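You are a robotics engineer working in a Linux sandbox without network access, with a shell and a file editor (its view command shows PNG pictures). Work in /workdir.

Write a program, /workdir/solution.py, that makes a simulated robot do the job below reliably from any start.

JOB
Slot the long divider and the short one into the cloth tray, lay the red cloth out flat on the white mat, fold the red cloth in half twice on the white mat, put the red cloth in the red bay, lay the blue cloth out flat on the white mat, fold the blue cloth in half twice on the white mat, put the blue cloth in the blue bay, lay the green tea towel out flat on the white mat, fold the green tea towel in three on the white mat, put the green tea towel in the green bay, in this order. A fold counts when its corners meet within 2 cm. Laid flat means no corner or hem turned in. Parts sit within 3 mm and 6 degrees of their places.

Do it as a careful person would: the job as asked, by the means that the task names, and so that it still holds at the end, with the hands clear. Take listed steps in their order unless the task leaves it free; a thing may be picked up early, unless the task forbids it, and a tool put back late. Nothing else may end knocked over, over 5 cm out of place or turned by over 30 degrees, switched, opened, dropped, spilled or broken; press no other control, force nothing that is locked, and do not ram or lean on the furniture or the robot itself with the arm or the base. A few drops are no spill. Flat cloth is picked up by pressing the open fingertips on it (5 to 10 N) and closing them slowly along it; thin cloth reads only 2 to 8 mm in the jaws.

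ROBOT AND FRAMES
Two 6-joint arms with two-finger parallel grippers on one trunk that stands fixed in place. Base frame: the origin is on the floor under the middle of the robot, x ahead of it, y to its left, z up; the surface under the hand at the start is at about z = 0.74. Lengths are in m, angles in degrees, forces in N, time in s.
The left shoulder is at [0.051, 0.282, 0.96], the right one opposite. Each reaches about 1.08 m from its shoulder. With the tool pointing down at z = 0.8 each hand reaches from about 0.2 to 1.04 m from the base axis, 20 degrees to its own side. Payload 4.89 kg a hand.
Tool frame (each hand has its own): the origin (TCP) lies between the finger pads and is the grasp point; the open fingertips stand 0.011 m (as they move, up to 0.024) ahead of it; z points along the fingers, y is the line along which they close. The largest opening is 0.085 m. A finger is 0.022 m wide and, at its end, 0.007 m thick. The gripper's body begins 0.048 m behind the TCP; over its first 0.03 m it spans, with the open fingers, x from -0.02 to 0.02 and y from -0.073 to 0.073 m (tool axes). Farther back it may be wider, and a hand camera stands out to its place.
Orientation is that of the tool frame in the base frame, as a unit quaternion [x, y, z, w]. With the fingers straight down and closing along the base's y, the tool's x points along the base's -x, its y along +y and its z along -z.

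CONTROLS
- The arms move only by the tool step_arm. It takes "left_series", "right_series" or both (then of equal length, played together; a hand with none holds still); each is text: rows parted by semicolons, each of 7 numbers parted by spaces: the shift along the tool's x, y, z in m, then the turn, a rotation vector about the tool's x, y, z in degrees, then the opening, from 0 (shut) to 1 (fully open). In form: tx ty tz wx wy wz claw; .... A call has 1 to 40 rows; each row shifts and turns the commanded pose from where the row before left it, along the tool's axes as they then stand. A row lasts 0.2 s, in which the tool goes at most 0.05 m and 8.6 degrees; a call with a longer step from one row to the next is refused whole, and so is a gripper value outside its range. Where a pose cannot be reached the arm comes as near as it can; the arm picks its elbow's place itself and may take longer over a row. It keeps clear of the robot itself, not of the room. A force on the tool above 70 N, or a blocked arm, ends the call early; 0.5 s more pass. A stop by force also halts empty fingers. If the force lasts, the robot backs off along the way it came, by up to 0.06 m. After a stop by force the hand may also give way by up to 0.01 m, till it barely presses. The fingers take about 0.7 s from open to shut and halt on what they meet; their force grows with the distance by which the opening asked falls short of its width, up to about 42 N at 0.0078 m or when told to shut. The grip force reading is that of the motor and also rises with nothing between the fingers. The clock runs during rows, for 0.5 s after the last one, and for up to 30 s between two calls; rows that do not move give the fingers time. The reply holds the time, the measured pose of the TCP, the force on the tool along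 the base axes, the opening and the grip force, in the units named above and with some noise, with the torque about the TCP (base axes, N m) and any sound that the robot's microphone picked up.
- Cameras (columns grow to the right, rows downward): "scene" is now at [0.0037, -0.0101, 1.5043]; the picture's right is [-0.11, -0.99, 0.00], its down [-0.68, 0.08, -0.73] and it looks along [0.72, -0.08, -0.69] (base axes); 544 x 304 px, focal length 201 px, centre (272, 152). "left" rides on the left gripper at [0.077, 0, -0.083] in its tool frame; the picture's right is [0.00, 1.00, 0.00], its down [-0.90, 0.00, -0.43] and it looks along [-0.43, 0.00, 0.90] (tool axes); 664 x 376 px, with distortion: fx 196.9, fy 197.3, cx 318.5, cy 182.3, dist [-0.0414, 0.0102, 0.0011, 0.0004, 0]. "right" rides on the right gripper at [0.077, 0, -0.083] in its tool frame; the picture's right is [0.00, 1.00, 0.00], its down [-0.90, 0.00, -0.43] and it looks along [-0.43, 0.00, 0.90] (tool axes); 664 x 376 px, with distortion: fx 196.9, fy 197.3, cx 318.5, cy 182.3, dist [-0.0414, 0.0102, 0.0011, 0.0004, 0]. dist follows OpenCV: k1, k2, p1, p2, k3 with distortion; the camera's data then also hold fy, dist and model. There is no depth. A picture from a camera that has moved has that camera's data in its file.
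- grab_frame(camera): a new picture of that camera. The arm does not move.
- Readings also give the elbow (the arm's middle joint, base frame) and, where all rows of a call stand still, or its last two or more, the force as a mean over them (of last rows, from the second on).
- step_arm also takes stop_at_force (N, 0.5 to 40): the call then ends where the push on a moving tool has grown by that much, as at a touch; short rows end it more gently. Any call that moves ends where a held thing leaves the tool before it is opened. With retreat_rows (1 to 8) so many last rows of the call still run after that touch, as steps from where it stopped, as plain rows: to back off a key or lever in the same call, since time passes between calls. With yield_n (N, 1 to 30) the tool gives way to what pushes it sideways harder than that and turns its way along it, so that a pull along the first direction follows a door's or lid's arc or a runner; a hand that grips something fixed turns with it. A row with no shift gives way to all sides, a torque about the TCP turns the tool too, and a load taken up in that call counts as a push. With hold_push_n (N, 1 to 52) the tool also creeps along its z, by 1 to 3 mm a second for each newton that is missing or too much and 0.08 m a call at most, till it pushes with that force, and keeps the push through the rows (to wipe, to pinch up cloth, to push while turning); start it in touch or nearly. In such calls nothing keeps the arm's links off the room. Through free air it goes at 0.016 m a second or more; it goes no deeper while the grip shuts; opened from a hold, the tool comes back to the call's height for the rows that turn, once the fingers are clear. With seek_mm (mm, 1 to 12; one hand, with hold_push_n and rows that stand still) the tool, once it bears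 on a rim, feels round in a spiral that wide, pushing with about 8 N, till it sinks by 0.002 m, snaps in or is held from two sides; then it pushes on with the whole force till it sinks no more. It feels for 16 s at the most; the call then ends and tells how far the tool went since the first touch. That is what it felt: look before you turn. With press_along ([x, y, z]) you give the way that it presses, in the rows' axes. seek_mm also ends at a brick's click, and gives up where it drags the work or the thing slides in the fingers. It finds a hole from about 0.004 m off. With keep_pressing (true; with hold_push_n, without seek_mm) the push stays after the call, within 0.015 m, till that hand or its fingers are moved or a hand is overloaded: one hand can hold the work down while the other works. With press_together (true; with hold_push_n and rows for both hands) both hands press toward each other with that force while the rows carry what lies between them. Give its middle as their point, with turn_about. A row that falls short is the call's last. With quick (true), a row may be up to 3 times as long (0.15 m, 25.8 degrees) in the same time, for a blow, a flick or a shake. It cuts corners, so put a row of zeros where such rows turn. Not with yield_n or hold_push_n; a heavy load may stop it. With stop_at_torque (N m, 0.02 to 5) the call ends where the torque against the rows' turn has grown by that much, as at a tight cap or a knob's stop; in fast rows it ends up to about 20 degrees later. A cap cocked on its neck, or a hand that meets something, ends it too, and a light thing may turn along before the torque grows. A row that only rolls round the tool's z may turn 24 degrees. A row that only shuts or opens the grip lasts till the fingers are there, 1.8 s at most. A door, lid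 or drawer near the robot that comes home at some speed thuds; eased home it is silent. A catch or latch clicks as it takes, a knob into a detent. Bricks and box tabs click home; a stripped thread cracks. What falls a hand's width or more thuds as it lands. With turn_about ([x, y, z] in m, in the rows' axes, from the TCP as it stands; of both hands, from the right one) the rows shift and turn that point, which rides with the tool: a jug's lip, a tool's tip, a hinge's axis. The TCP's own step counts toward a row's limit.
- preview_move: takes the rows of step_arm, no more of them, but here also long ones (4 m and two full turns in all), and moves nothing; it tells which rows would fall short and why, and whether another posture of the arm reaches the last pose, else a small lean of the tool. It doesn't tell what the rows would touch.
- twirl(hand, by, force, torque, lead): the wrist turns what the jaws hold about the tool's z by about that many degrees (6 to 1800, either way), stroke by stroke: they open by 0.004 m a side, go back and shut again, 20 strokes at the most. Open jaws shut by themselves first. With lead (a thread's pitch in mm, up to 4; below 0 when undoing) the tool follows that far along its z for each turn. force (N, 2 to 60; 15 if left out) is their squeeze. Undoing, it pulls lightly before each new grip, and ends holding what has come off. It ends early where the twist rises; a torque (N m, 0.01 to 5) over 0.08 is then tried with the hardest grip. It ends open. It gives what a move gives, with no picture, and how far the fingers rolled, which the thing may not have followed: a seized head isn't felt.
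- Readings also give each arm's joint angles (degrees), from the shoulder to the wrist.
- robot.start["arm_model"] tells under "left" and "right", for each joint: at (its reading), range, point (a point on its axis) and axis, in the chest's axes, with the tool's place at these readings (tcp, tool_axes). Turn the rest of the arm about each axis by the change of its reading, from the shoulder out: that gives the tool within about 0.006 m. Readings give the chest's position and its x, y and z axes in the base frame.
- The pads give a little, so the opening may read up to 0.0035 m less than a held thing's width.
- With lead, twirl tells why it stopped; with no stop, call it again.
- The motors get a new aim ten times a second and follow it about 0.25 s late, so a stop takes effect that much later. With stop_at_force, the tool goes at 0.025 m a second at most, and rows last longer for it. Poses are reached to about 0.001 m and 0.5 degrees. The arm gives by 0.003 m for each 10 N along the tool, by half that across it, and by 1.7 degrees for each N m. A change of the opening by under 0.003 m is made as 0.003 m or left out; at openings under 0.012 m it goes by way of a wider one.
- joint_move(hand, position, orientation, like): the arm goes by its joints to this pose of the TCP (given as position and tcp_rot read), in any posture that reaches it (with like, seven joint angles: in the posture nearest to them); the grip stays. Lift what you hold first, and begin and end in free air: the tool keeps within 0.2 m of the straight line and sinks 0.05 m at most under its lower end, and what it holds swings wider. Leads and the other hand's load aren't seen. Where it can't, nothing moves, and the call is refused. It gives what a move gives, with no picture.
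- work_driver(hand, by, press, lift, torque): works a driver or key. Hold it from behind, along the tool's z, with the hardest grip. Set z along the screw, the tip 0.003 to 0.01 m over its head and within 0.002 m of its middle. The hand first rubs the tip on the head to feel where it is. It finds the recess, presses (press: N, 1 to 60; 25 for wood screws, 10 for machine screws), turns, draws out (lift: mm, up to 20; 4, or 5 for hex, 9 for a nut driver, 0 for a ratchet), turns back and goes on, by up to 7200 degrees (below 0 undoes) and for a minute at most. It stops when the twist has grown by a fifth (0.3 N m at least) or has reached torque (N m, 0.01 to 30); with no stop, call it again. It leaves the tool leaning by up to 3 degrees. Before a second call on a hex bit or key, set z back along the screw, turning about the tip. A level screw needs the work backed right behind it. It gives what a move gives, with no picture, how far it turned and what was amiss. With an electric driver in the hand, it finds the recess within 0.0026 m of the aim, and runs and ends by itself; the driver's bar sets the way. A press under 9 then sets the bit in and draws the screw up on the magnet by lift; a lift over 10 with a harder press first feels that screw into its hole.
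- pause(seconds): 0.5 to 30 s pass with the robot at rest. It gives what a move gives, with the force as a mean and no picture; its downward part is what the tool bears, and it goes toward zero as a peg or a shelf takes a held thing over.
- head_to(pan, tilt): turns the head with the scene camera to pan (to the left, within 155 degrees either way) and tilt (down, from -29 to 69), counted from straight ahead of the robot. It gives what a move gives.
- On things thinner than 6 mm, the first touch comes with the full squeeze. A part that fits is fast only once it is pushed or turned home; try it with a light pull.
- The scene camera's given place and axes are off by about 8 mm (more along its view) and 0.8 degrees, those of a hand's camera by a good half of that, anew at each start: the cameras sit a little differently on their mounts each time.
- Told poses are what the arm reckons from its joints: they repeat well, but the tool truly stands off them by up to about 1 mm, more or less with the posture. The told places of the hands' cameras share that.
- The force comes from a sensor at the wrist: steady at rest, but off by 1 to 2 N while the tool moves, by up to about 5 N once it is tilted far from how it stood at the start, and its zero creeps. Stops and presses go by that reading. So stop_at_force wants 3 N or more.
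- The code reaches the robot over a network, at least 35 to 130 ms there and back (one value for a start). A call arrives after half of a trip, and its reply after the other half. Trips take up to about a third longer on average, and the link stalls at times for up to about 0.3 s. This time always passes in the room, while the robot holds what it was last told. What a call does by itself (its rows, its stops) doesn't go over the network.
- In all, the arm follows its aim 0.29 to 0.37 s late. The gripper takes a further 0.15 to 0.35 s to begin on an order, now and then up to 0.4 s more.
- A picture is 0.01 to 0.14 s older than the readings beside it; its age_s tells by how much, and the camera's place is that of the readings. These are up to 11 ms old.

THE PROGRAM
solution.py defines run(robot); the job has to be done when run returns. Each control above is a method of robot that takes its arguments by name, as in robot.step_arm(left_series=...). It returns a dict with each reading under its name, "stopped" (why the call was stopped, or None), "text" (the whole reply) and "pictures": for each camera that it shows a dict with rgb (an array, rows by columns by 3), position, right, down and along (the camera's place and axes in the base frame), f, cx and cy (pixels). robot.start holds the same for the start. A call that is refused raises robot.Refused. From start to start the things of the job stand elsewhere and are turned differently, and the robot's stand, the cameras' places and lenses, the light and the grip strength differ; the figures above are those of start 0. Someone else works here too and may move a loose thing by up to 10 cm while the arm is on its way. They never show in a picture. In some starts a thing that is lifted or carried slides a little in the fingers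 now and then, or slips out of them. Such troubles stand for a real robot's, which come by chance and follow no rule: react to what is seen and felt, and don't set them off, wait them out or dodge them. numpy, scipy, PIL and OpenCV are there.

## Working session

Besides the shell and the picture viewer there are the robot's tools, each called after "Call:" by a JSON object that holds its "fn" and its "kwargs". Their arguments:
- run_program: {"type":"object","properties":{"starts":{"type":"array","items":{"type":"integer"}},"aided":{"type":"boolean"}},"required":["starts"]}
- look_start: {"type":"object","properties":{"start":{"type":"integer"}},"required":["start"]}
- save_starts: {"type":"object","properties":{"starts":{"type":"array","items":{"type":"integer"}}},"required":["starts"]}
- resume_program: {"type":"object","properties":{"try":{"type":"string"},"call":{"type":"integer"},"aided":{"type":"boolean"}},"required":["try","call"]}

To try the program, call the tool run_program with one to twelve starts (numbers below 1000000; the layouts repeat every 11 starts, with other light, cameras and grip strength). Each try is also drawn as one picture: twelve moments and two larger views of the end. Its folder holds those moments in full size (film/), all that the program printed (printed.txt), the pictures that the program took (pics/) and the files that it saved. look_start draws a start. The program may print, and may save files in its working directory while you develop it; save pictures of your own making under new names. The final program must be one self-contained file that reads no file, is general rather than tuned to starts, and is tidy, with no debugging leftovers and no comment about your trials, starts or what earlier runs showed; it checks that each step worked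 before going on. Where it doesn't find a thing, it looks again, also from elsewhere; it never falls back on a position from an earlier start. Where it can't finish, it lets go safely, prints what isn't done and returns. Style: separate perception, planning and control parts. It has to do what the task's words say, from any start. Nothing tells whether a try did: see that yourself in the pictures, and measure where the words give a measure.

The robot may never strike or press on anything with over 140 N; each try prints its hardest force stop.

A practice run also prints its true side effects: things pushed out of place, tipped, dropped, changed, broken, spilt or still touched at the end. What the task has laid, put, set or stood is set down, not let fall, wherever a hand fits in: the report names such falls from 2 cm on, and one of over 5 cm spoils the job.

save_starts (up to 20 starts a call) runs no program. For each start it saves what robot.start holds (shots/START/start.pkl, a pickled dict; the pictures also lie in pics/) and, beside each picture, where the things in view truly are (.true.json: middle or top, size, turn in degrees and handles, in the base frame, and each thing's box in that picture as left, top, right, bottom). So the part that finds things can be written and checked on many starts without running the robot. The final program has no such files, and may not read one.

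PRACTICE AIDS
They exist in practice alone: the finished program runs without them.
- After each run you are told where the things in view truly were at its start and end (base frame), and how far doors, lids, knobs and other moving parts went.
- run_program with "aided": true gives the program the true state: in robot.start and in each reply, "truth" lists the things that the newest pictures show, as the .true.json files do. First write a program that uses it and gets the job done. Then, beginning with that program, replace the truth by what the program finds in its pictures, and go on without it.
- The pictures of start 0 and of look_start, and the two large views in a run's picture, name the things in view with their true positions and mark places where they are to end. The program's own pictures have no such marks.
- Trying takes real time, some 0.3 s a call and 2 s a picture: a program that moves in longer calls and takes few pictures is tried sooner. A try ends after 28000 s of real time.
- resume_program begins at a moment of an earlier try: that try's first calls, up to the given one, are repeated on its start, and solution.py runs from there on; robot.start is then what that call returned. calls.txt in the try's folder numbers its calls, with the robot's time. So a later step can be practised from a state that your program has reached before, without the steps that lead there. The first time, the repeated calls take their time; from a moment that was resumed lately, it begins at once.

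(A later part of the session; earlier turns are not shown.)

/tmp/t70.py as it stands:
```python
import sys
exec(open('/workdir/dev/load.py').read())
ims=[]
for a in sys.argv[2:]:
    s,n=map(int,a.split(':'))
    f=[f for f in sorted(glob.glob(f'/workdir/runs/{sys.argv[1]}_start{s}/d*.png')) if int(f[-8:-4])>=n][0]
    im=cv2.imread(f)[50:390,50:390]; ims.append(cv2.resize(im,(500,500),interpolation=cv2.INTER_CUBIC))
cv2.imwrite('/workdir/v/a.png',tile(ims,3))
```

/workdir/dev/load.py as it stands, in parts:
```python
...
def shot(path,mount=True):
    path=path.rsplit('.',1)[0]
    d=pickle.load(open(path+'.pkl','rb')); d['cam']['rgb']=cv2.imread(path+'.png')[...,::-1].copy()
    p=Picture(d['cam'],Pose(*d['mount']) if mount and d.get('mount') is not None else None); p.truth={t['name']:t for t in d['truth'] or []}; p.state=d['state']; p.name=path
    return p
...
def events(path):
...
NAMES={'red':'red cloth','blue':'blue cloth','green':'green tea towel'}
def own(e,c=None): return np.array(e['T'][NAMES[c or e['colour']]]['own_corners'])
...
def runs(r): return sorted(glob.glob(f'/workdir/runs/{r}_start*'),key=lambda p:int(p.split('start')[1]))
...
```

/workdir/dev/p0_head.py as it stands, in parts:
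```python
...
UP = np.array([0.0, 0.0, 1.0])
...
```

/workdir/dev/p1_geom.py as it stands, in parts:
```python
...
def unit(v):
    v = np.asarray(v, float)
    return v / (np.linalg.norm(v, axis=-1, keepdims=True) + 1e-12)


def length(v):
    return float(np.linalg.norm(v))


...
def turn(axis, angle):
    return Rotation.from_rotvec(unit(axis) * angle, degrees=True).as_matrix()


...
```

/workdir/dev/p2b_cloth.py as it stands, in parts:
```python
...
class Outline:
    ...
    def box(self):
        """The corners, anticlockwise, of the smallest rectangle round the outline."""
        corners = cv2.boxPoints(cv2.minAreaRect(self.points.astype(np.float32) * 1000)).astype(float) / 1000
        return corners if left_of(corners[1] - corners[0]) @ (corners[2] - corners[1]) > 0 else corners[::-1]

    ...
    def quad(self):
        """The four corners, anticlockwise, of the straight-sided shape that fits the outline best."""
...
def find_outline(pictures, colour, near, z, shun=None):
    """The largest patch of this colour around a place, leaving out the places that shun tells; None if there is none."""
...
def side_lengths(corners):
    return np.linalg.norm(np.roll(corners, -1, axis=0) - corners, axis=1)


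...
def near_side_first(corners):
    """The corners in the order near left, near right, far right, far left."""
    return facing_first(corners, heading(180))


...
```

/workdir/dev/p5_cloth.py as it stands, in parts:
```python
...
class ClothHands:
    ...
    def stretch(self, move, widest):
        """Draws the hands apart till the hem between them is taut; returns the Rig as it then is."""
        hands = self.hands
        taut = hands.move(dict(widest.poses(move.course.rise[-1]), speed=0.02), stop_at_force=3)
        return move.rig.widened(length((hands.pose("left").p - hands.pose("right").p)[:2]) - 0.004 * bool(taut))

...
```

View /workdir/v/a.png

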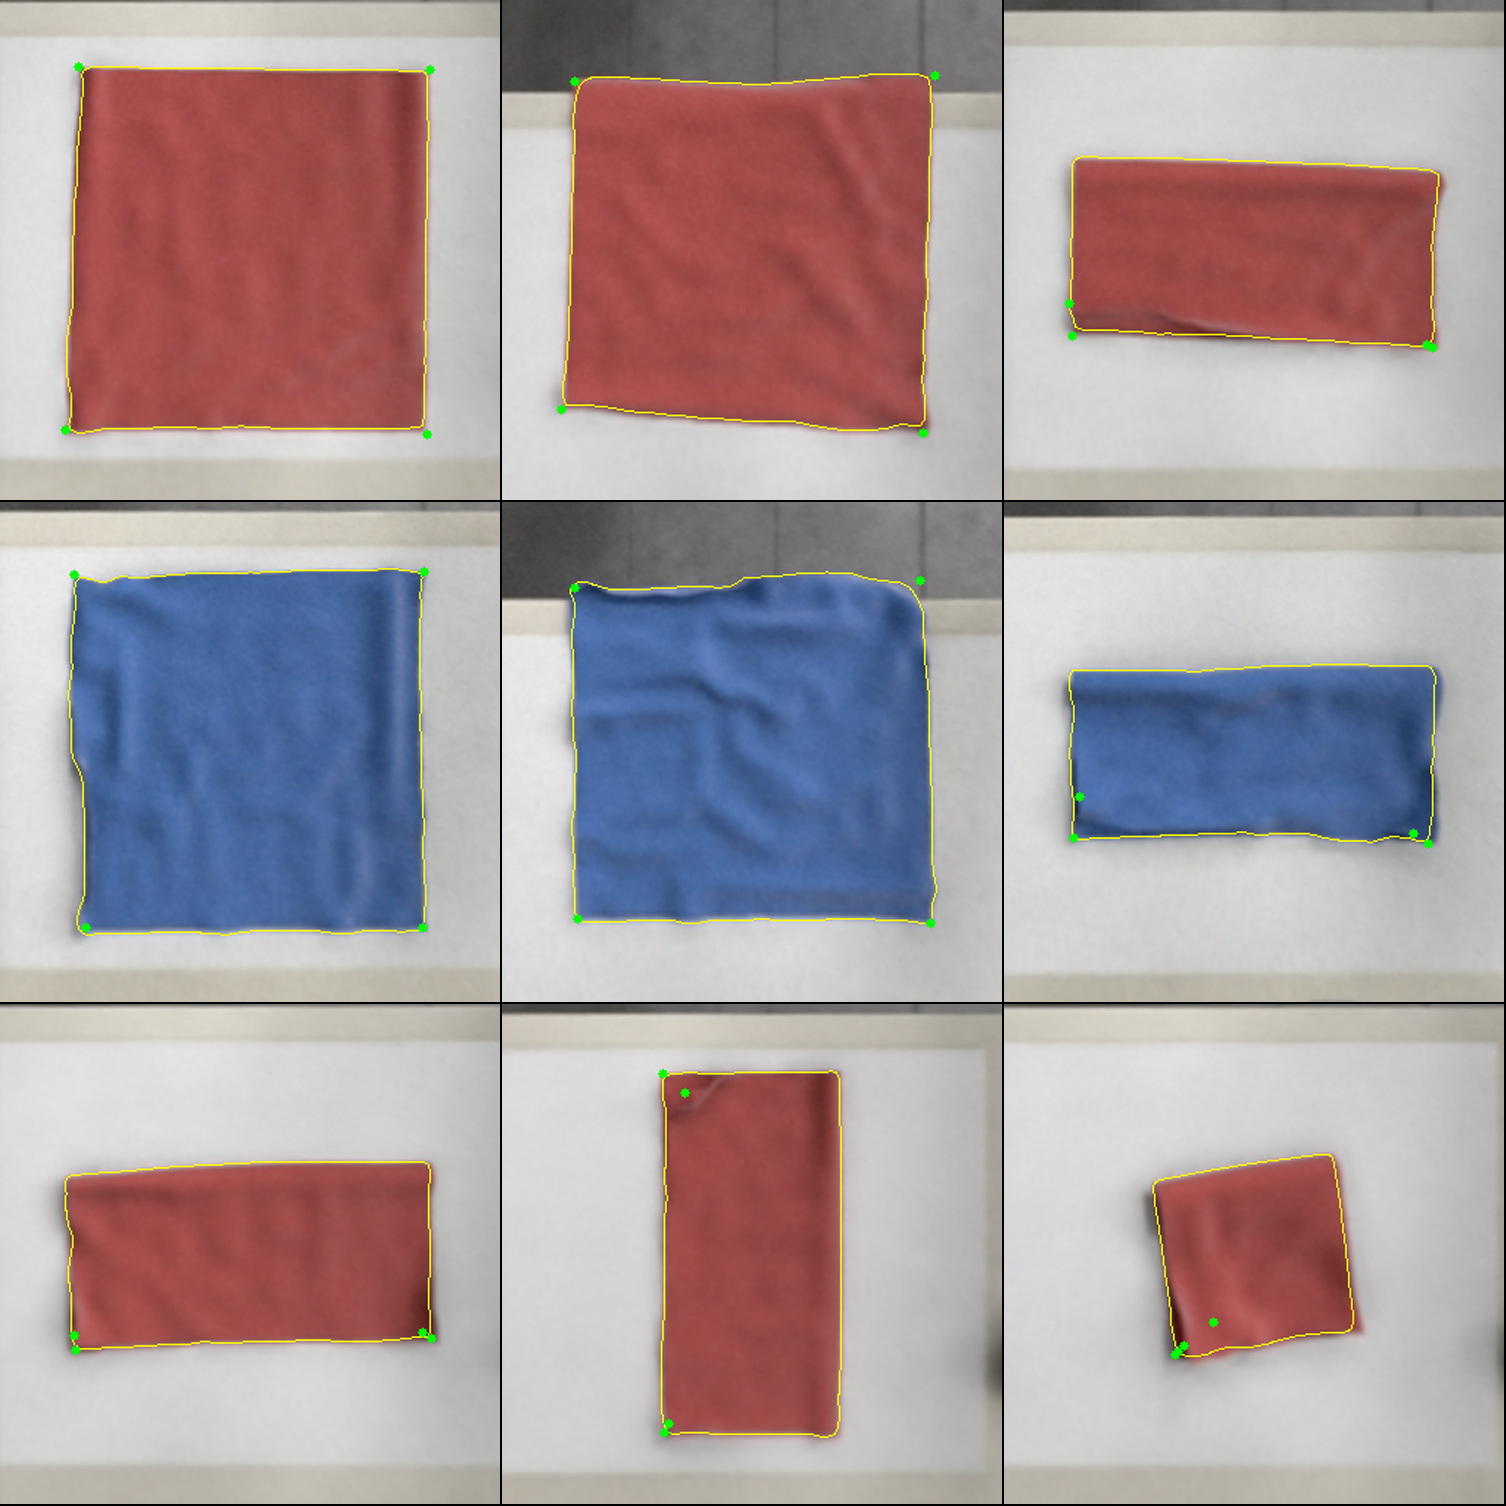

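```bash
cd /workdir; ls runs | cut -c1-3 | uniq -c | tail -16 | tr '\n' ' '; cat > /tmp/t71.py <<'EOF'
import sys
exec(open('/workdir/dev/load.py').read())
mm=lambda v:np.round(np.asarray(v)*1000).astype(int).tolist()
def outline_at(path,e,layers=1):
    n=e['n']; pics=[shot(f'{path}/g{n-1:04d}_left.png'),shot(f'{path}/g{n:04d}_right.png')]
    return find_outline(pics,e['colour'],e['points'].mean(0),0.744+0.001*layers),pics
rows=[]
for r in sys.argv[1:]:
  for path in runs(r):
    E=events(path)
    for i,e in enumerate(E):
        if e['ev']=='scoop' and e['ok'] and e['colour']!='green' and e['stage']=='fold1':
            v=[x for x in E[:i] if x['ev']=='view'][-1]; a=[x for x in E[i:] if x['ev']=='view']; fl=[x for x in E[:i] if x['ev']=='flat'][-1]; fv=[x for x in E[:i] if x['ev']=='view' and x['n']==fl['n']][-1]
            if not a: continue
            a=a[0]; c0=own(v); o,pics=outline_at(path,v); q=near_side_first(o.quad()); idx=[int(np.argmin(np.linalg.norm(c0[:,:2]-p,axis=1))) for p in q]
            c0=c0[idx]; c1=own(a)[idx]; cf=own(fv)[idx]
            tips=o.tips(near_side_first(o.box())); L=side_lengths(tips)
            hem=o.stretch(*[int(np.argmin(np.linalg.norm(o.points-t,axis=1))) for t in tips[:2]])
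            d=[c1[0]-c1[3],c1[1]-c1[2]]
            worst=max(length(x[:2]) for x in d)
            rows.append((worst,f"{path[-12:]:12s} {e['colour'][0]} res {mm(d[0])} {mm(d[1])} | held {e['held']} tipsides L{mm(L[3])} R{mm(L[1])} N{mm(L[0])} F{mm(L[2])} hemx {mm(0.572-hem[[8,len(hem)//4,len(hem)//2,3*len(hem)//4,-8],0])} area {v['area']:.2f}/{fv['area']:.2f} true z {mm(c0[:,2]-0.742)} jut {mm(0.572-c0[:2,0])} far {mm(c0[[3,2],0]-0.572)}"))
for w,s in sorted(rows): print(s)
EOF
python /tmp/t71.py 052 048
```

```text
      1 037      12 038       1 039      12 040      10 041       1 042       1 043       1 044       1 045       1 046       1 047      12 048       1 049       1 050       1 051      12 052 052_start141 r res [-1, 1, 1] [-2, -1, 1] | held [1.5, 1.5] tipsides L225 R227 N225 F239 hemx [17, 22, 18, 19, 19] area 0.94/0.95 true z [-12, -14, 1, 13] jut [19, 21] far [209, 213]
/048_start31 r res [-1, 1, 13] [1, 3, 8] | held [1.6, 1.6] tipsides L244 R237 N235 F230 hemx [25, 21, 19, 17, 13] area 0.96/0.98 true z [8, -2, 1, 8] jut [26, 11] far [220, 230]
052_start145 b res [0, -4, 6] [0, -4, 9] | held [1.7, 2.0] tipsides L237 R239 N230 F240 hemx [16, 19, 18, 18, 20] area 1.00/0.99 true z [15, -9, 1, 1] jut [10, 20] far [222, 225]
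052_start137 b res [-4, 3, 2] [-4, 1, 3] | held [2.1, 1.6] tipsides L241 R236 N233 F237 hemx [22, 18, 16, 16, 15] area 0.95/0.94 true z [6, -3, 6, 6] jut [24, 15] far [220, 222]
052_start142 r res [-3, -2, 1] [-6, 0, 15] | held [1.6, 2.1] tipsides L231 R225 N236 F240 hemx [13, 15, 18, 20, 21] area 0.96/0.96 true z [-1, -7, 1, 15] jut [15, 19] far [216, 209]
/048_start30 b res [-6, 2, 5] [-1, 1, 7] | held [1.7, 1.7] tipsides L233 R242 N236 F231 hemx [16, 12, 18, 19, 21] area 0.97/0.98 true z [-9, 6, 1, 1] jut [15, 19] far [224, 227]
/048_start32 r res [-5, 4, 0] [4, -4, 2] | held [1.6, 1.6] tipsides L242 R238 N229 F227 hemx [13, 13, 15, 18, 20] area 0.96/0.98 true z [10, -2, 1, 10] jut [14, 23] far [232, 221]
/048_start31 b res [4, 1, 2] [6, 3, 0] | held [3.6, 1.6] tipsides L243 R234 N236 F238 hemx [16, 14, 14, 18, 18] area 0.98/1.00 true z [4, -7, 1, 12] jut [15, 20] far [226, 217]
/048_start35 b res [3, -5, 5] [-3, -6, 1] | held [2.1, 1.6] tipsides L231 R226 N230 F236 hemx [21, 20, 19, 22, 18] area 0.96/0.96 true z [-6, -10, 14, 1] jut [19, 17] far [218, 207]
052_start152 b res [-6, 3, -1] [-2, -1, 1] | held [1.5, 2.0] tipsides L239 R239 N236 F239 hemx [11, 14, 14, 15, 17] area 0.99/1.00 true z [4, 2, 1, 14] jut [10, 17] far [226, 225]
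052_start142 b res [-4, -2, 8] [-7, 0, 5] | held [1.6, 2.1] tipsides L231 R240 N230 F238 hemx [9, 14, 16, 18, 20] area 0.97/0.99 true z [1, -3, 1, 7] jut [11, 21] far [224, 222]
052_start140 r res [-7, -2, 9] [-1, 0, 2] | held [1.5, 1.5] tipsides L232 R231 N234 F236 hemx [18, 17, 15, 15, 12] area 0.96/0.96 true z [8, 0, 2, 2] jut [20, 12] far [220, 224]
052_start132 b res [5, -4, 5] [-3, -7, 9] | held [1.6, 2.0] tipsides L233 R228 N236 F228 hemx [18, 18, 13, 12, 14] area 0.92/0.94 true z [-11, -17, 11, 9] jut [18, 9] far [218, 213]
/048_start40 b res [-2, -2, 2] [-5, -6, 8] | held [1.7, 2.0] tipsides L224 R243 N234 F240 hemx [4, 15, 16, 18, 20] area 0.98/0.99 true z [13, -6, 8, 1] jut [-5, 17] far [228, 227]
052_start137 r res [0, -8, 16] [-6, -5, 8] | held [2.3, 2.1] tipsides L226 R221 N234 F238 hemx [14, 13, 12, 9, 8] area 0.91/0.93 true z [-21, -11, 5, 14] jut [8, 5] far [211, 218]
052_start135 b res [1, -1, 7] [-8, 0, 15] | held [2.0, 2.0] tipsides L237 R236 N225 F238 hemx [18, 19, 18, 18, 14] area 0.98/0.98 true z [-13, -7, 1, 14] jut [20, 14] far [217, 226]
/048_start36 r res [3, 7, -3] [8, -1, 8] | held [1.9, 1.9] tipsides L227 R228 N232 F226 hemx [13, 18, 16, 16, 7] area 0.94/0.94 true z [22, -13, 3, 11] jut [8, 9] far [213, 226]
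052_start136 b res [-4, -7, 2] [-8, 1, 14] | held [1.5, 1.5] tipsides L242 R235 N225 F242 hemx [16, 18, 19, 20, 24] area 0.98/1.00 true z [0, -9, 1, 7] jut [15, 18] far [228, 218]
052_start139 b res [-8, 1, -1] [-2, 2, 2] | held [1.6, 2.0] tipsides L239 R243 N236 F241 hemx [12, 16, 16, 16, 20] area 0.99/1.00 true z [-2, 5, 4, 6] jut [13, 19] far [231, 225]
/048_start40 r res [-2, 2, 12] [-2, -8, 6] | held [1.7, 1.7] tipsides L228 R229 N235 F234 hemx [15, 15, 14, 14, 15] area 0.95/0.96 true z [-2, -4, 1, 1] jut [16, 21] far [220, 221]
/048_start24 r res [-5, 7, -4] [7, 1, 2] | held [2.0, 2.0] tipsides L233 R244 N229 F230 hemx [19, 19, 18, 20, 22] area 0.95/0.94 true z [-7, 6, 13, 12] jut [22, 22] far [212, 223]
052_start134 b res [-1, 1, 2] [-9, 2, 22] | held [1.5, 1.5] tipsides L232 R227 N235 F235 hemx [7, 16, 17, 18, 8] area 0.99/1.00 true z [-1, -14, 1, 11] jut [0, 4] far [230, 226]
052_start145 r res [-9, -2, 10] [-6, -7, -3] | held [1.7, 1.7] tipsides L229 R225 N241 F232 hemx [7, 17, 16, 13, 16] area 0.96/0.96 true z [-1, 1, 27, 9] jut [0, 17] far [225, 206]
/048_start26 b res [-8, 5, 8] [-6, -2, 0] | held [1.9, 1.5] tipsides L242 R240 N236 F234 hemx [21, 20, 18, 20, 15] area 0.99/0.99 true z [2, -10, 11, 1] jut [18, 14] far [229, 227]
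052_start152 r res [8, -3, 10] [-3, -9, 1] | held [2.0, 2.0] tipsides L223 R228 N232 F240 hemx [9, 20, 20, 19, 16] area 0.96/0.95 true z [-9, -7, 17, 1] jut [11, 19] far [220, 209]
052_start132 r res [8, -6, 4] [-4, -1, 5] | held [2.0, 2.0] tipsides L234 R228 N236 F239 hemx [18, 14, 17, 19, 13] area 0.96/0.98 true z [-7, -16, 9, 13] jut [17, 11] far [217, 216]
/048_start35 r res [1, -1, 1] [-10, 1, 4] | held [1.6, 1.6] tipsides L239 R237 N227 F241 hemx [18, 18, 18, 18, 13] area 0.98/0.98 true z [-8, -1, 1, 10] jut [17, 16] far [227, 229]
052_start135 r res [-4, -6, 7] [-10, -1, 19] | held [2.0, 2.0] tipsides L241 R231 N228 F237 hemx [15, 16, 14, 15, 10] area 0.98/0.98 true z [-6, -1, 1, 9] jut [12, 10] far [228, 227]
/048_start26 r res [-10, 2, 6] [-2, 1, 5] | held [1.5, 1.5] tipsides L240 R231 N228 F240 hemx [15, 18, 17, 18, 15] area 0.97/0.98 true z [15, -11, 1, 8] jut [6, 17] far [228, 223]
/048_start25 r res [-8, -1, 2] [5, 9, -9] | held [1.6, 2.0] tipsides L234 R245 N229 F234 hemx [12, 14, 17, 15, 19] area 0.97/0.98 true z [-8, 5, 12, 8] jut [12, 19] far [228, 227]
052_start136 r res [-6, 6, 1] [-10, 3, -2] | held [1.5, 1.5] tipsides L230 R239 N232 F240 hemx [16, 15, 16, 14, 14] area 0.96/0.97 true z [2, 17, 6, 13] jut [16, 11] far [218, 228]
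/048_start22 r res [-12, 0, 18] [2, -7, 4] | held [1.6, 1.6] tipsides L235 R230 N230 F237 hemx [13, 15, 16, 16, 17] area 0.96/0.96 true z [-7, -9, 14, 8] jut [13, 19] far [226, 211]
/048_start30 r res [-6, 9, 8] [-12, -1, 4] | held [1.7, 1.7] tipsides L229 R238 N236 F232 hemx [14, 16, 18, 15, 19] area 0.95/0.95 true z [-11, -2, 8, 1] jut [16, 18] far [226, 224]
052_start145 b res [-12, 1, 19] [2, 4, 1] | held [1.7, 1.7] tipsides L229 R233 N230 F243 hemx [14, 17, 16, 14, 8] area 0.99/1.01 true z [-9, 13, 1, 1] jut [11, 7] far [222, 229]
/048_start36 b res [9, -10, 8] [0, 2, 2] | held [1.9, 1.7] tipsides L226 R233 N230 F242 hemx [18, 13, 12, 16, 13] area 0.94/0.96 true z [-19, 15, 7, 2] jut [16, 9] far [212, 223]
052_start134 r res [-13, -5, 18] [-4, -2, 0] | held [1.5, 1.5] tipsides L220 R238 N238 F240 hemx [11, 16, 15, 16, 15] area 0.98/1.00 true z [-15, -7, 6, 1] jut [10, 13] far [218, 229]
052_start141 b res [1, 1, 2] [-16, -1, 1] | held [2.1, 1.5] tipsides L234 R230 N231 F233 hemx [18, 19, 17, 16, 12] area 0.96/0.95 true z [1, 8, 7, 1] jut [19, 4] far [221, 224]
/048_start27 r res [10, 0, 4] [14, 10, 10] | held [2.1, 2.1] tipsides L219 R223 N235 F239 hemx [8, 5, 10, 19, 5] area 0.93/0.97 true z [-23, -15, 1, 5] jut [8, 6] far [212, 226]
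052_start141 b res [2, -10, 12] [-8, -18, 4] | held [1.5, 1.5] tipsides L230 R231 N231 F234 hemx [15, 14, 18, 12, 21] area 0.94/0.96 true z [-13, 4, 1, 1] jut [15, 22] far [220, 212]
/048_start22 b res [18, -9, 0] [-5, -17, 1] | held [1.9, 1.9] tipsides L231 R235 N232 F229 hemx [12, 15, 14, 12, 12] area 0.94/0.95 true z [12, -8, 1, 1] jut [15, 15] far [217, 226]
/048_start32 b res [20, -7, -7] [0, -7, 1] | held [1.6, 1.6] tipsides L237 R214 N229 F239 hemx [14, 12, 15, 15, 6] area 0.94/0.96 true z [-3, -12, 1, 9] jut [19, 17] far [221, 211]
052_start139 r res [-2, -4, 6] [-22, -2, 16] | held [1.6, 2.4] tipsides L236 R219 N234 F242 hemx [13, 12, 7, 10, 12] area 0.94/0.98 true z [-5, -20, 2, 5] jut [13, 9] far [230, 214]
052_start140 b res [-7, -10, 20] [-28, 4, -4] | held [2.0, 1.5] tipsides L227 R227 N228 F238 hemx [13, 20, 15, 9, 13] area 0.93/0.96 true z [-16, 12, 7, 4] jut [14, 9] far [219, 216]
/048_start33 r res [-174, -135, -1] [-28, -10, 4] | held [4.3, 1.4] tipsides L220 R219 N238 F241 hemx [3, 12, 12, 8, 6] area 0.94/0.98 true z [-11, -18, 5, 2] jut [12, 15] far [223, 218]
```

```bash
cd /workdir; cat > /tmp/t72.py <<'EOF'
import sys
exec(open('/workdir/dev/load.py').read())
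mm=lambda v:np.round(np.asarray(v)*1000).astype(int).tolist()
A=[];B=[];C=[];names=[]
for r in sys.argv[1:]:
  for path in runs(r):
    E=events(path)
    for i,e in enumerate(E):
        if e['ev']=='bay' and e['colour']!='green':
            col=e['colour']; S=[(k,x) for k,x in enumerate(E[:i]) if x['ev']=='scoop' and x['ok'] and x['colour']==col]
            try: k1=[k for k,x in S if x['stage']=='fold1'][-1]; k2=[k for k,x in S if x['stage']=='fold2'][-1]
            except IndexError: continue
            pv=lambda k:[x for x in E[:k] if x['ev']=='view'][-1]; nv=lambda k:[x for x in E[k:] if x['ev']=='view'][0]
            c1=own(pv(k1)); top1=c1[:,0]<np.median(c1[:,0]); c2=own(pv(k2)); top2=c2[:,0]<np.median(c2[:,0])
            role=[int(np.flatnonzero((top1==a)&(top2==b))[0]) for a,b in((0,0),(1,0),(1,1),(0,1))]  # bottom..top
            def frame(c,centre,v0):
                c=c[role]; u=unit(centre[:2]-c[:,:2].mean(0)); d=[(turn(UP,a)[:2,:2]@u) for a in(45,-45)]
                return np.c_[(c[:,:2]-c[0,:2])@d[0],(c[:,:2]-c[0,:2])@d[1],c[:,2]-c[0,2]]
            v=nv(k2); a=frame(own(v),v['points'].mean(0),0); t=e['T'][NAMES[col]]; b=frame(own(e),np.array(t['centre']),0)
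            w=own(nv(k1))[role]
            A.append(a);B.append(b); names.append(path[-12:]+col[0])
            f=lambda a:mm(np.linalg.norm(a[:,None,:2]-a[None,:,:2],axis=2).max())
            print(names[-1],'mat',mm(a[1:,:2]),f(a),'bay',mm(b[1:,:2]),f(b),'z',mm(b[1:,2]),[x['held'] for x in E[k1:i] if x['ev']=='scoop'])
A=np.array(A);B=np.array(B); pickle.dump((A,B,names),open('/tmp/ab.pkl','wb'))
for X in A,B: print('median',mm(np.median(X[:,1:],0)),'mad',mm(1.48*np.median(abs(X-np.median(X,0))[:,1:],0)))
EOF
python /tmp/t72.py 052; grep -h "PRESENTED" runs/052_start139/log.txt | head -1;  grep -A12 "FLAT blue" runs/052_start140/log.txt | grep PRES; grep -h PRESENTED runs/052_start140/log.txt | sed -n 1,12p
```

```text
052_start132r mat [[4, -5], [4, 2], [9, -3]] 9 bay [[3, -4], [6, 3], [14, -2]] 14 z [4, 4, 7] [[2.0, 2.0], [2.8, 3.2], [4.0]]
052_start132b mat [[2, -3], [3, -7], [11, -6]] 13 bay [[2, -7], [5, -10], [16, -11]] 20 z [4, 3, 10] [[1.6, 2.0], [3.2, 3.2], [4.8]]
052_start134r mat [[1, 8], [4, 3], [8, 0]] 11 bay [[1, 6], [6, 2], [14, -2]] 16 z [11, 11, 10] [[1.5, 1.5], [2.5, 2.5], [4.0]]
052_start134b mat [[3, -1], [-3, 10], [13, -2]] 21 bay [[3, -2], [-1, 8], [18, -2]] 21 z [1, 0, 10] [[1.5, 1.5], [2.5, 2.8], [4.0]]
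052_start135r mat [[2, 2], [18, 29], [5, 7]] 34 bay [[4, 2], [23, 31], [13, 6]] 38 z [7, -6, 18] [[2.0, 2.0], [2.8, 2.0], [2.8, 2.4], [4.8]]
052_start135b mat [[1, -1], [5, 1], [8, -5]] 9 bay [[0, 0], [5, 1], [13, -6]] 14 z [6, 7, 7] [[2.0, 2.0], [3.2, 2.8], [4.4]]
052_start136r mat [[-15, 4], [-11, 5], [-10, -3]] 16 bay [[-12, 8], [-5, 12], [-2, 4]] 14 z [7, 12, 14] [[1.5, 1.5], [7.6, 2.3], [7.6, 2.3], [2.3, 2.3], [4.2]]
052_start136b mat [[3, 6], [3, 6], [8, 1]] 8 bay [[1, 6], [2, 8], [12, 2]] 12 z [0, 2, 10] [[1.5, 1.5], [2.3, 2.3], [4.2]]
052_start137r mat [[6, -13], [2, -3], [13, -10]] 16 bay [[5, -11], [3, 0], [16, -6]] 17 z [10, 3, 11] [[2.3, 2.1], [2.3, 2.3], [3.9]]
052_start137b mat [[-4, 5], [-6, 12], [-2, 6]] 13 bay [[-4, 4], [-4, 11], [3, 5]] 12 z [0, 5, 9] [[2.1, 1.6], [2.3, 2.3], [3.9]]
052_start139r mat [[4, 2], [3, 23], [10, -3]] 27 bay [[1, 1], [3, 23], [11, -2]] 26 z [4, 4, 13] [[1.6, 2.4], [2.4, 3.2], [4.4]]
052_start139b mat [[-2, 8], [5, 1], [8, 0]] 13 bay [[-1, 6], [6, 1], [12, -2]] 15 z [3, 8, 8] [[1.6, 2.0], [2.4, 2.4], [4.0]]
052_start140r mat [[-3, 9], [2, 1], [3, 1]] 11 bay [[-4, 7], [2, 1], [7, 0]] 13 z [7, 11, 11] [[1.5, 1.5], [2.4, 2.4], [4.1]]
052_start140b mat [[1, 3], [9, 30], [4, 6]] 31 bay [[0, 3], [9, 28], [12, 8]] 30 z [9, 12, 12] [[2.0, 1.5], [2.4, 2.8], [9.7], [4.3]]
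052_start141r mat [[-1, 1], [0, 8], [3, 6]] 8 bay [[-4, 2], [-4, 8], [0, 7]] 9 z [-1, 9, 11] [[1.5, 1.5], [2.5, 2.5], [4.0]]
052_start141b mat [[1, -2], [3, 11], [6, -4]] 16 bay [[-2, 0], [0, 9], [6, -4]] 14 z [1, 9, 8] [[2.1, 1.5], [2.5, 2.5], [4.0]]
052_start142r mat [[0, 3], [9, 7], [16, -3]] 17 bay [[0, 3], [9, 8], [21, 1]] 21 z [0, 1, 11] [[1.6, 2.1], [3.1, 2.3], [3.9]]
052_start142b mat [[1, 4], [2, 4], [7, -2]] 8 bay [[0, 3], [2, 4], [10, -1]] 11 z [4, 8, 15] [[1.6, 2.1], [2.3, 3.1], [3.9]]
052_start145r mat [[-1, 8], [1, 4], [9, -1]] 13 bay [[-2, 9], [2, 6], [12, 1]] 16 z [4, 4, 2] [[1.7, 1.7], [2.3, 2.3], [4.1]]
052_start145b mat [[1, 3], [-1, 9], [4, 11]] 12 bay [[0, 0], [-1, 8], [10, 7]] 12 z [7, 10, 18] [[1.7, 2.0], [2.3, 2.9], [4.1]]
052_start152r mat [[0, -11], [6, -13], [14, -17]] 22 bay [[-4, -5], [2, -8], [13, -13]] 18 z [1, 5, 9] [[2.0, 2.0], [2.4, 2.9], [9.9], [11.2], [5.5]]
052_start152b mat [[-2, 7], [-3, 0], [1, -1]] 9 bay [[-4, 7], [-3, 2], [4, 0]] 11 z [-2, 3, 0] [[1.5, 2.0], [2.9, 2.9], [4.4]]
median [[1, 3, 4], [3, 5, 6], [8, -2, 10]] mad [[3, 6, 4], [4, 6, 4], [5, 4, 3]]
median [[0, 3, 4], [2, 7, 5], [12, 0, 10]] mad [[3, 5, 4], [5, 7, 4], [3, 4, 3]]
  PRESENTED None
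  PRESENT -89 (0.0, 0.0)
  PRESENTED None
  PRESENTED [[-18, 146], [-14, -89], [211, -87], [216, 119]]
  PRESENTED [[-19, 106], [-13, -134], [224, -120], [219, 122]]
  PRESENTED [[-21, 37], [-19, -81], [225, -80], [226, 40]]
  PRESENTED [[-25, 43], [-23, -80], [98, -77], [97, 47]]
  PRESENTED [[-14, 103], [-14, -133], [191, -116], [200, 99]]
  PRESENTED [[-18, 121], [-25, -106], [209, -112], [226, 115]]
  PRESENTED [[-16, 115], [-11, -121], [218, -120], [218, 126]]
  PRESENTED [[-23, 35], [-19, -82], [228, -80], [229, 42]]
  PRESENTED [[-28, 41], [-26, -81], [94, -82], [93, 44]]
  PRESENTED [[-28, 42], [-29, -80], [92, -84], [92, 43]]
  PRESENTED [[-11, 153], [-11, -82], [307, -87], [313, 159]]
```

```bash
cd /workdir; cat > /tmp/t73.py <<'EOF'
import pickle,numpy as np
A,B,names=pickle.load(open('/tmp/ab.pkl','rb'))
keep=[i for i,n in enumerate(names) if n[-4:] not in('135r','139r','140b')]
f=lambda X:1000*np.linalg.norm(X[:,:,None,:2]-X[:,None,:,:2],axis=3).max((1,2))
for d in(0,2,3,4,5,6,8):
  for e in(0,2,4):
    out=[]
    for X in A,B:
        X=X[keep].copy(); X[:,2:,0]-=d/1000; X[:,1:3,1]-=e/1000; m=f(X); out.append(f'mean {m.mean():.1f} top {np.sort(m)[-4:].round(0)}')
    print(d,e,out)
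EOF
python /tmp/t73.py; for d in runs/052_*; do echo "== $d"; awk '/FLAT green/{p=1} p{print}' $d/log.txt | grep -E "^  (RES|SCOOP|FLAT|BAY|SETB)" | awk '/RES L3/{l=$0;next} l{print l; l=""} {print}' | cut -c1-170; done
```

```text
0 0 ['mean 12.8 top [16. 17. 21. 22.]', 'mean 14.8 top [18. 20. 21. 21.]']
0 2 ['mean 12.2 top [16. 17. 19. 22.]', 'mean 14.3 top [18. 20. 21. 21.]']
0 4 ['mean 12.1 top [16. 18. 18. 22.]', 'mean 14.1 top [18. 20. 20. 21.]']
2 0 ['mean 12.0 top [16. 16. 21. 21.]', 'mean 13.8 top [17. 18. 19. 21.]']
2 2 ['mean 11.3 top [15. 17. 19. 21.]', 'mean 13.1 top [17. 18. 19. 21.]']
2 4 ['mean 11.3 top [15. 18. 18. 21.]', 'mean 12.8 top [17. 18. 19. 20.]']
3 0 ['mean 11.8 top [16. 16. 20. 21.]', 'mean 13.4 top [16. 17. 18. 21.]']
3 2 ['mean 11.1 top [15. 17. 19. 20.]', 'mean 12.6 top [16. 17. 18. 21.]']
3 4 ['mean 11.0 top [15. 18. 18. 20.]', 'mean 12.4 top [16. 17. 18. 20.]']
4 0 ['mean 11.7 top [16. 16. 20. 21.]', 'mean 13.1 top [16. 17. 17. 21.]']
4 2 ['mean 10.9 top [16. 17. 19. 20.]', 'mean 12.3 top [16. 17. 17. 21.]']
4 4 ['mean 10.9 top [15. 18. 18. 20.]', 'mean 12.0 top [16. 17. 17. 20.]']
5 0 ['mean 11.7 top [16. 17. 19. 21.]', 'mean 12.9 top [16. 16. 16. 21.]']
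5 2 ['mean 10.9 top [17. 17. 19. 19.]', 'mean 12.0 top [15. 16. 16. 21.]']
5 4 ['mean 11.0 top [16. 18. 18. 19.]', 'mean 11.6 top [15. 16. 16. 20.]']
6 0 ['mean 11.7 top [17. 18. 19. 21.]', 'mean 12.8 top [15. 15. 16. 21.]']
6 2 ['mean 11.0 top [17. 18. 19. 19.]', 'mean 11.9 top [15. 15. 15. 21.]']
6 4 ['mean 11.1 top [17. 18. 18. 19.]', 'mean 11.5 top [15. 15. 15. 20.]']
8 0 ['mean 12.3 top [18. 18. 20. 21.]', 'mean 12.9 top [15. 16. 18. 21.]']
8 2 ['mean 11.7 top [17. 18. 19. 20.]', 'mean 12.0 top [15. 15. 16. 21.]']
8 4 ['mean 11.8 top [18. 18. 19. 19.]', 'mean 11.6 top [15. 15. 15. 20.]']
== runs/052_start132
  FLAT green 21 []
  SCOOP 1 [2.0, 2.0] ok
  SCOOP 1 [2.0, 2.0] ok
  RES L3 green 733 sides [238, 105, 245, 85]  [14 10 z23] [4 7 z-8] [3 -0 z-1] [14 11 z15] box [256, 113]
  SCOOP 3 [3.2] ok
  BAY green True at [6, -4] box [263, 122] 4 area 1.08 true [242, 106, 241, 85] z [26, 9, 15, 26] top 28 tray err [0, 0]
  RES bay green 748 sides [241, 106, 241, 85]  [16 9 z26] [8 13 z9] [9 4 z15] [21 18 z26] box [263, 122]
== runs/052_start134
  FLAT green 7 []
  SCOOP 1 [1.9, 1.9] ok
  SCOOP 1 [1.5, 1.9] ok
  RES L3 green 794 sides [243, 105, 241, 97]  [7 2 z9] [5 4 z-7] [5 2 z-14] [11 6 z15] box [250, 115]
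  SCOOP 3 [3.7] ok
  BAY green True at [1, 2] box [256, 117] -1 area 1.03 true [245, 106, 244, 100] z [9, 9, 10, 12] top 16 tray err [0, 1]
  RES bay green 809 sides [245, 106, 244, 100]  [8 2 z9] [7 9 z9] [5 3 z10] [10 9 z12] box [256, 117]
== runs/052_start135
  FLAT green 6 []
  SCOOP 1 [1.6, 2.0] ok
  SCOOP 1 [2.0, 2.0] ok
  RES L3 green 572 sides [232, 90, 246, 102]  [1 10 z5] [18 13 z6] [14 -0 z3] [18 9 z-5] box [254, 121]
  SCOOP 3 [3.2] ok
  BAY green True at [3, -5] box [256, 127] 2 area 1.07 true [236, 77, 247, 108] z [22, 8, 5, 5] top 22 tray err [1, 0]
  RES bay green 587 sides [236, 77, 247, 106]  [7 13 z22] [27 8 z8] [24 2 z5] [14 8 z5] box [256, 127]
== runs/052_start136
  FLAT green 6 []
  SCOOP 1 [1.5, 1.5] ok
  SCOOP 1 [1.5, 1.5] ok
  RES L3 green 621 sides [240, 105, 241, 102]  [8 1 z-14] [7 9 z11] [2 5 z6] [4 4 z-8] box [250, 114]
  SCOOP 3 [3.4] ok
  BAY green True at [0, -4] box [258, 123] 0 area 1.07 true [234, 77, 241, 103] z [8, 11, 13, 21] top 24 tray err [0, 1]
  RES bay green 636 sides [234, 77, 241, 102]  [14 5 z8] [27 19 z11] [21 0 z13] [8 17 z21] box [258, 123]
== runs/052_start137
  FLAT green 10 []
  SCOOP 1 [1.6, 2.1] ok
  SCOOP 1 [1.6, 1.6] ok
  RES L3 green 542 sides [243, 101, 243, 87]  [20 2 z15] [6 9 z-6] [10 -0 z7] [10 11 z11] box [254, 117]
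  SCOOP 3 [3.2] ok
  BAY green True at [6, -4] box [256, 118] 1 area 1.04 true [244, 104, 244, 67] z [17, 11, 17, 8] top 19 tray err [-1, -1]
  RES bay green 557 sides [244, 104, 244, 66]  [30 7 z17] [6 6 z11] [9 6 z17] [22 6 z8] box [256, 118]
== runs/052_start139
  FLAT green 10 []
  SCOOP 1 [1.6, 2.0] ok
  SCOOP 1 [2.0, 1.6] ok
  RES L3 green 685 sides [243, 101, 243, 109]  [0 5 z10] [3 3 z-6] [11 -1 z-13] [6 9 z10] box [251, 115]
  SCOOP 3 [3.2] ok
  BAY green True at [6, -5] box [255, 116] 4 area 1.02 true [245, 106, 244, 102] z [11, 17, 8, 15] top 20 tray err [1, 0]
  RES bay green 700 sides [244, 106, 244, 102]  [1 5 z11] [4 6 z17] [6 0 z8] [13 11 z15] box [255, 116]
== runs/052_start140
  FLAT green 11 []
  SCOOP 1 [1.5, 1.5] ok
  SCOOP 1 [8.4, 1.5] MISSED
  RES L3 green 680 sides [236, 121, 231, 98]  [113 6 z10] [110 6 z14] [-2 4 z-12] [15 14 z6] box [248, 229]
  SCOOP 1 [1.5, 2.0] ok
  RES L3 green 718 sides [237, 105, 244, 94]  [12 12 z18] [7 4 z3] [2 3 z-4] [8 6 z10] box [253, 114]
  SCOOP 3 [3.2] ok
  BAY green True at [7, -2] box [256, 120] 4 area 1.05 true [238, 109, 244, 87] z [14, 15, 13, 3] top 21 tray err [0, 0]
  RES bay green 733 sides [238, 109, 244, 86]  [11 11 z14] [10 7 z15] [1 11 z13] [24 2 z3] box [256, 120]
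== runs/052_start141
== runs/052_start142
  FLAT green 10 []
  SCOOP 1 [2.1, 2.1] ok
  SCOOP 1 [1.6, 2.1] ok
  RES L3 green 763 sides [241, 102, 240, 97]  [6 9 z14] [7 2 z8] [10 0 z-12] [17 12 z15] box [252, 119]
  SCOOP 3 [3.1] ok
  BAY green True at [0, -1] box [257, 122] 0 area 1.07 true [237, 104, 244, 97] z [15, 16, 8, 10] top 18 tray err [1, 0]
  RES bay green 778 sides [237, 104, 244, 97]  [14 4 z15] [7 16 z16] [12 3 z8] [11 10 z10] box [257, 122]
== runs/052_start145
== runs/052_start147
== runs/052_start152
```

```bash
cd /workdir; python /tmp/t70.py 052 137:542 137:557 136:636 135:587 140:733 132:748
```

```text
(no output)
```

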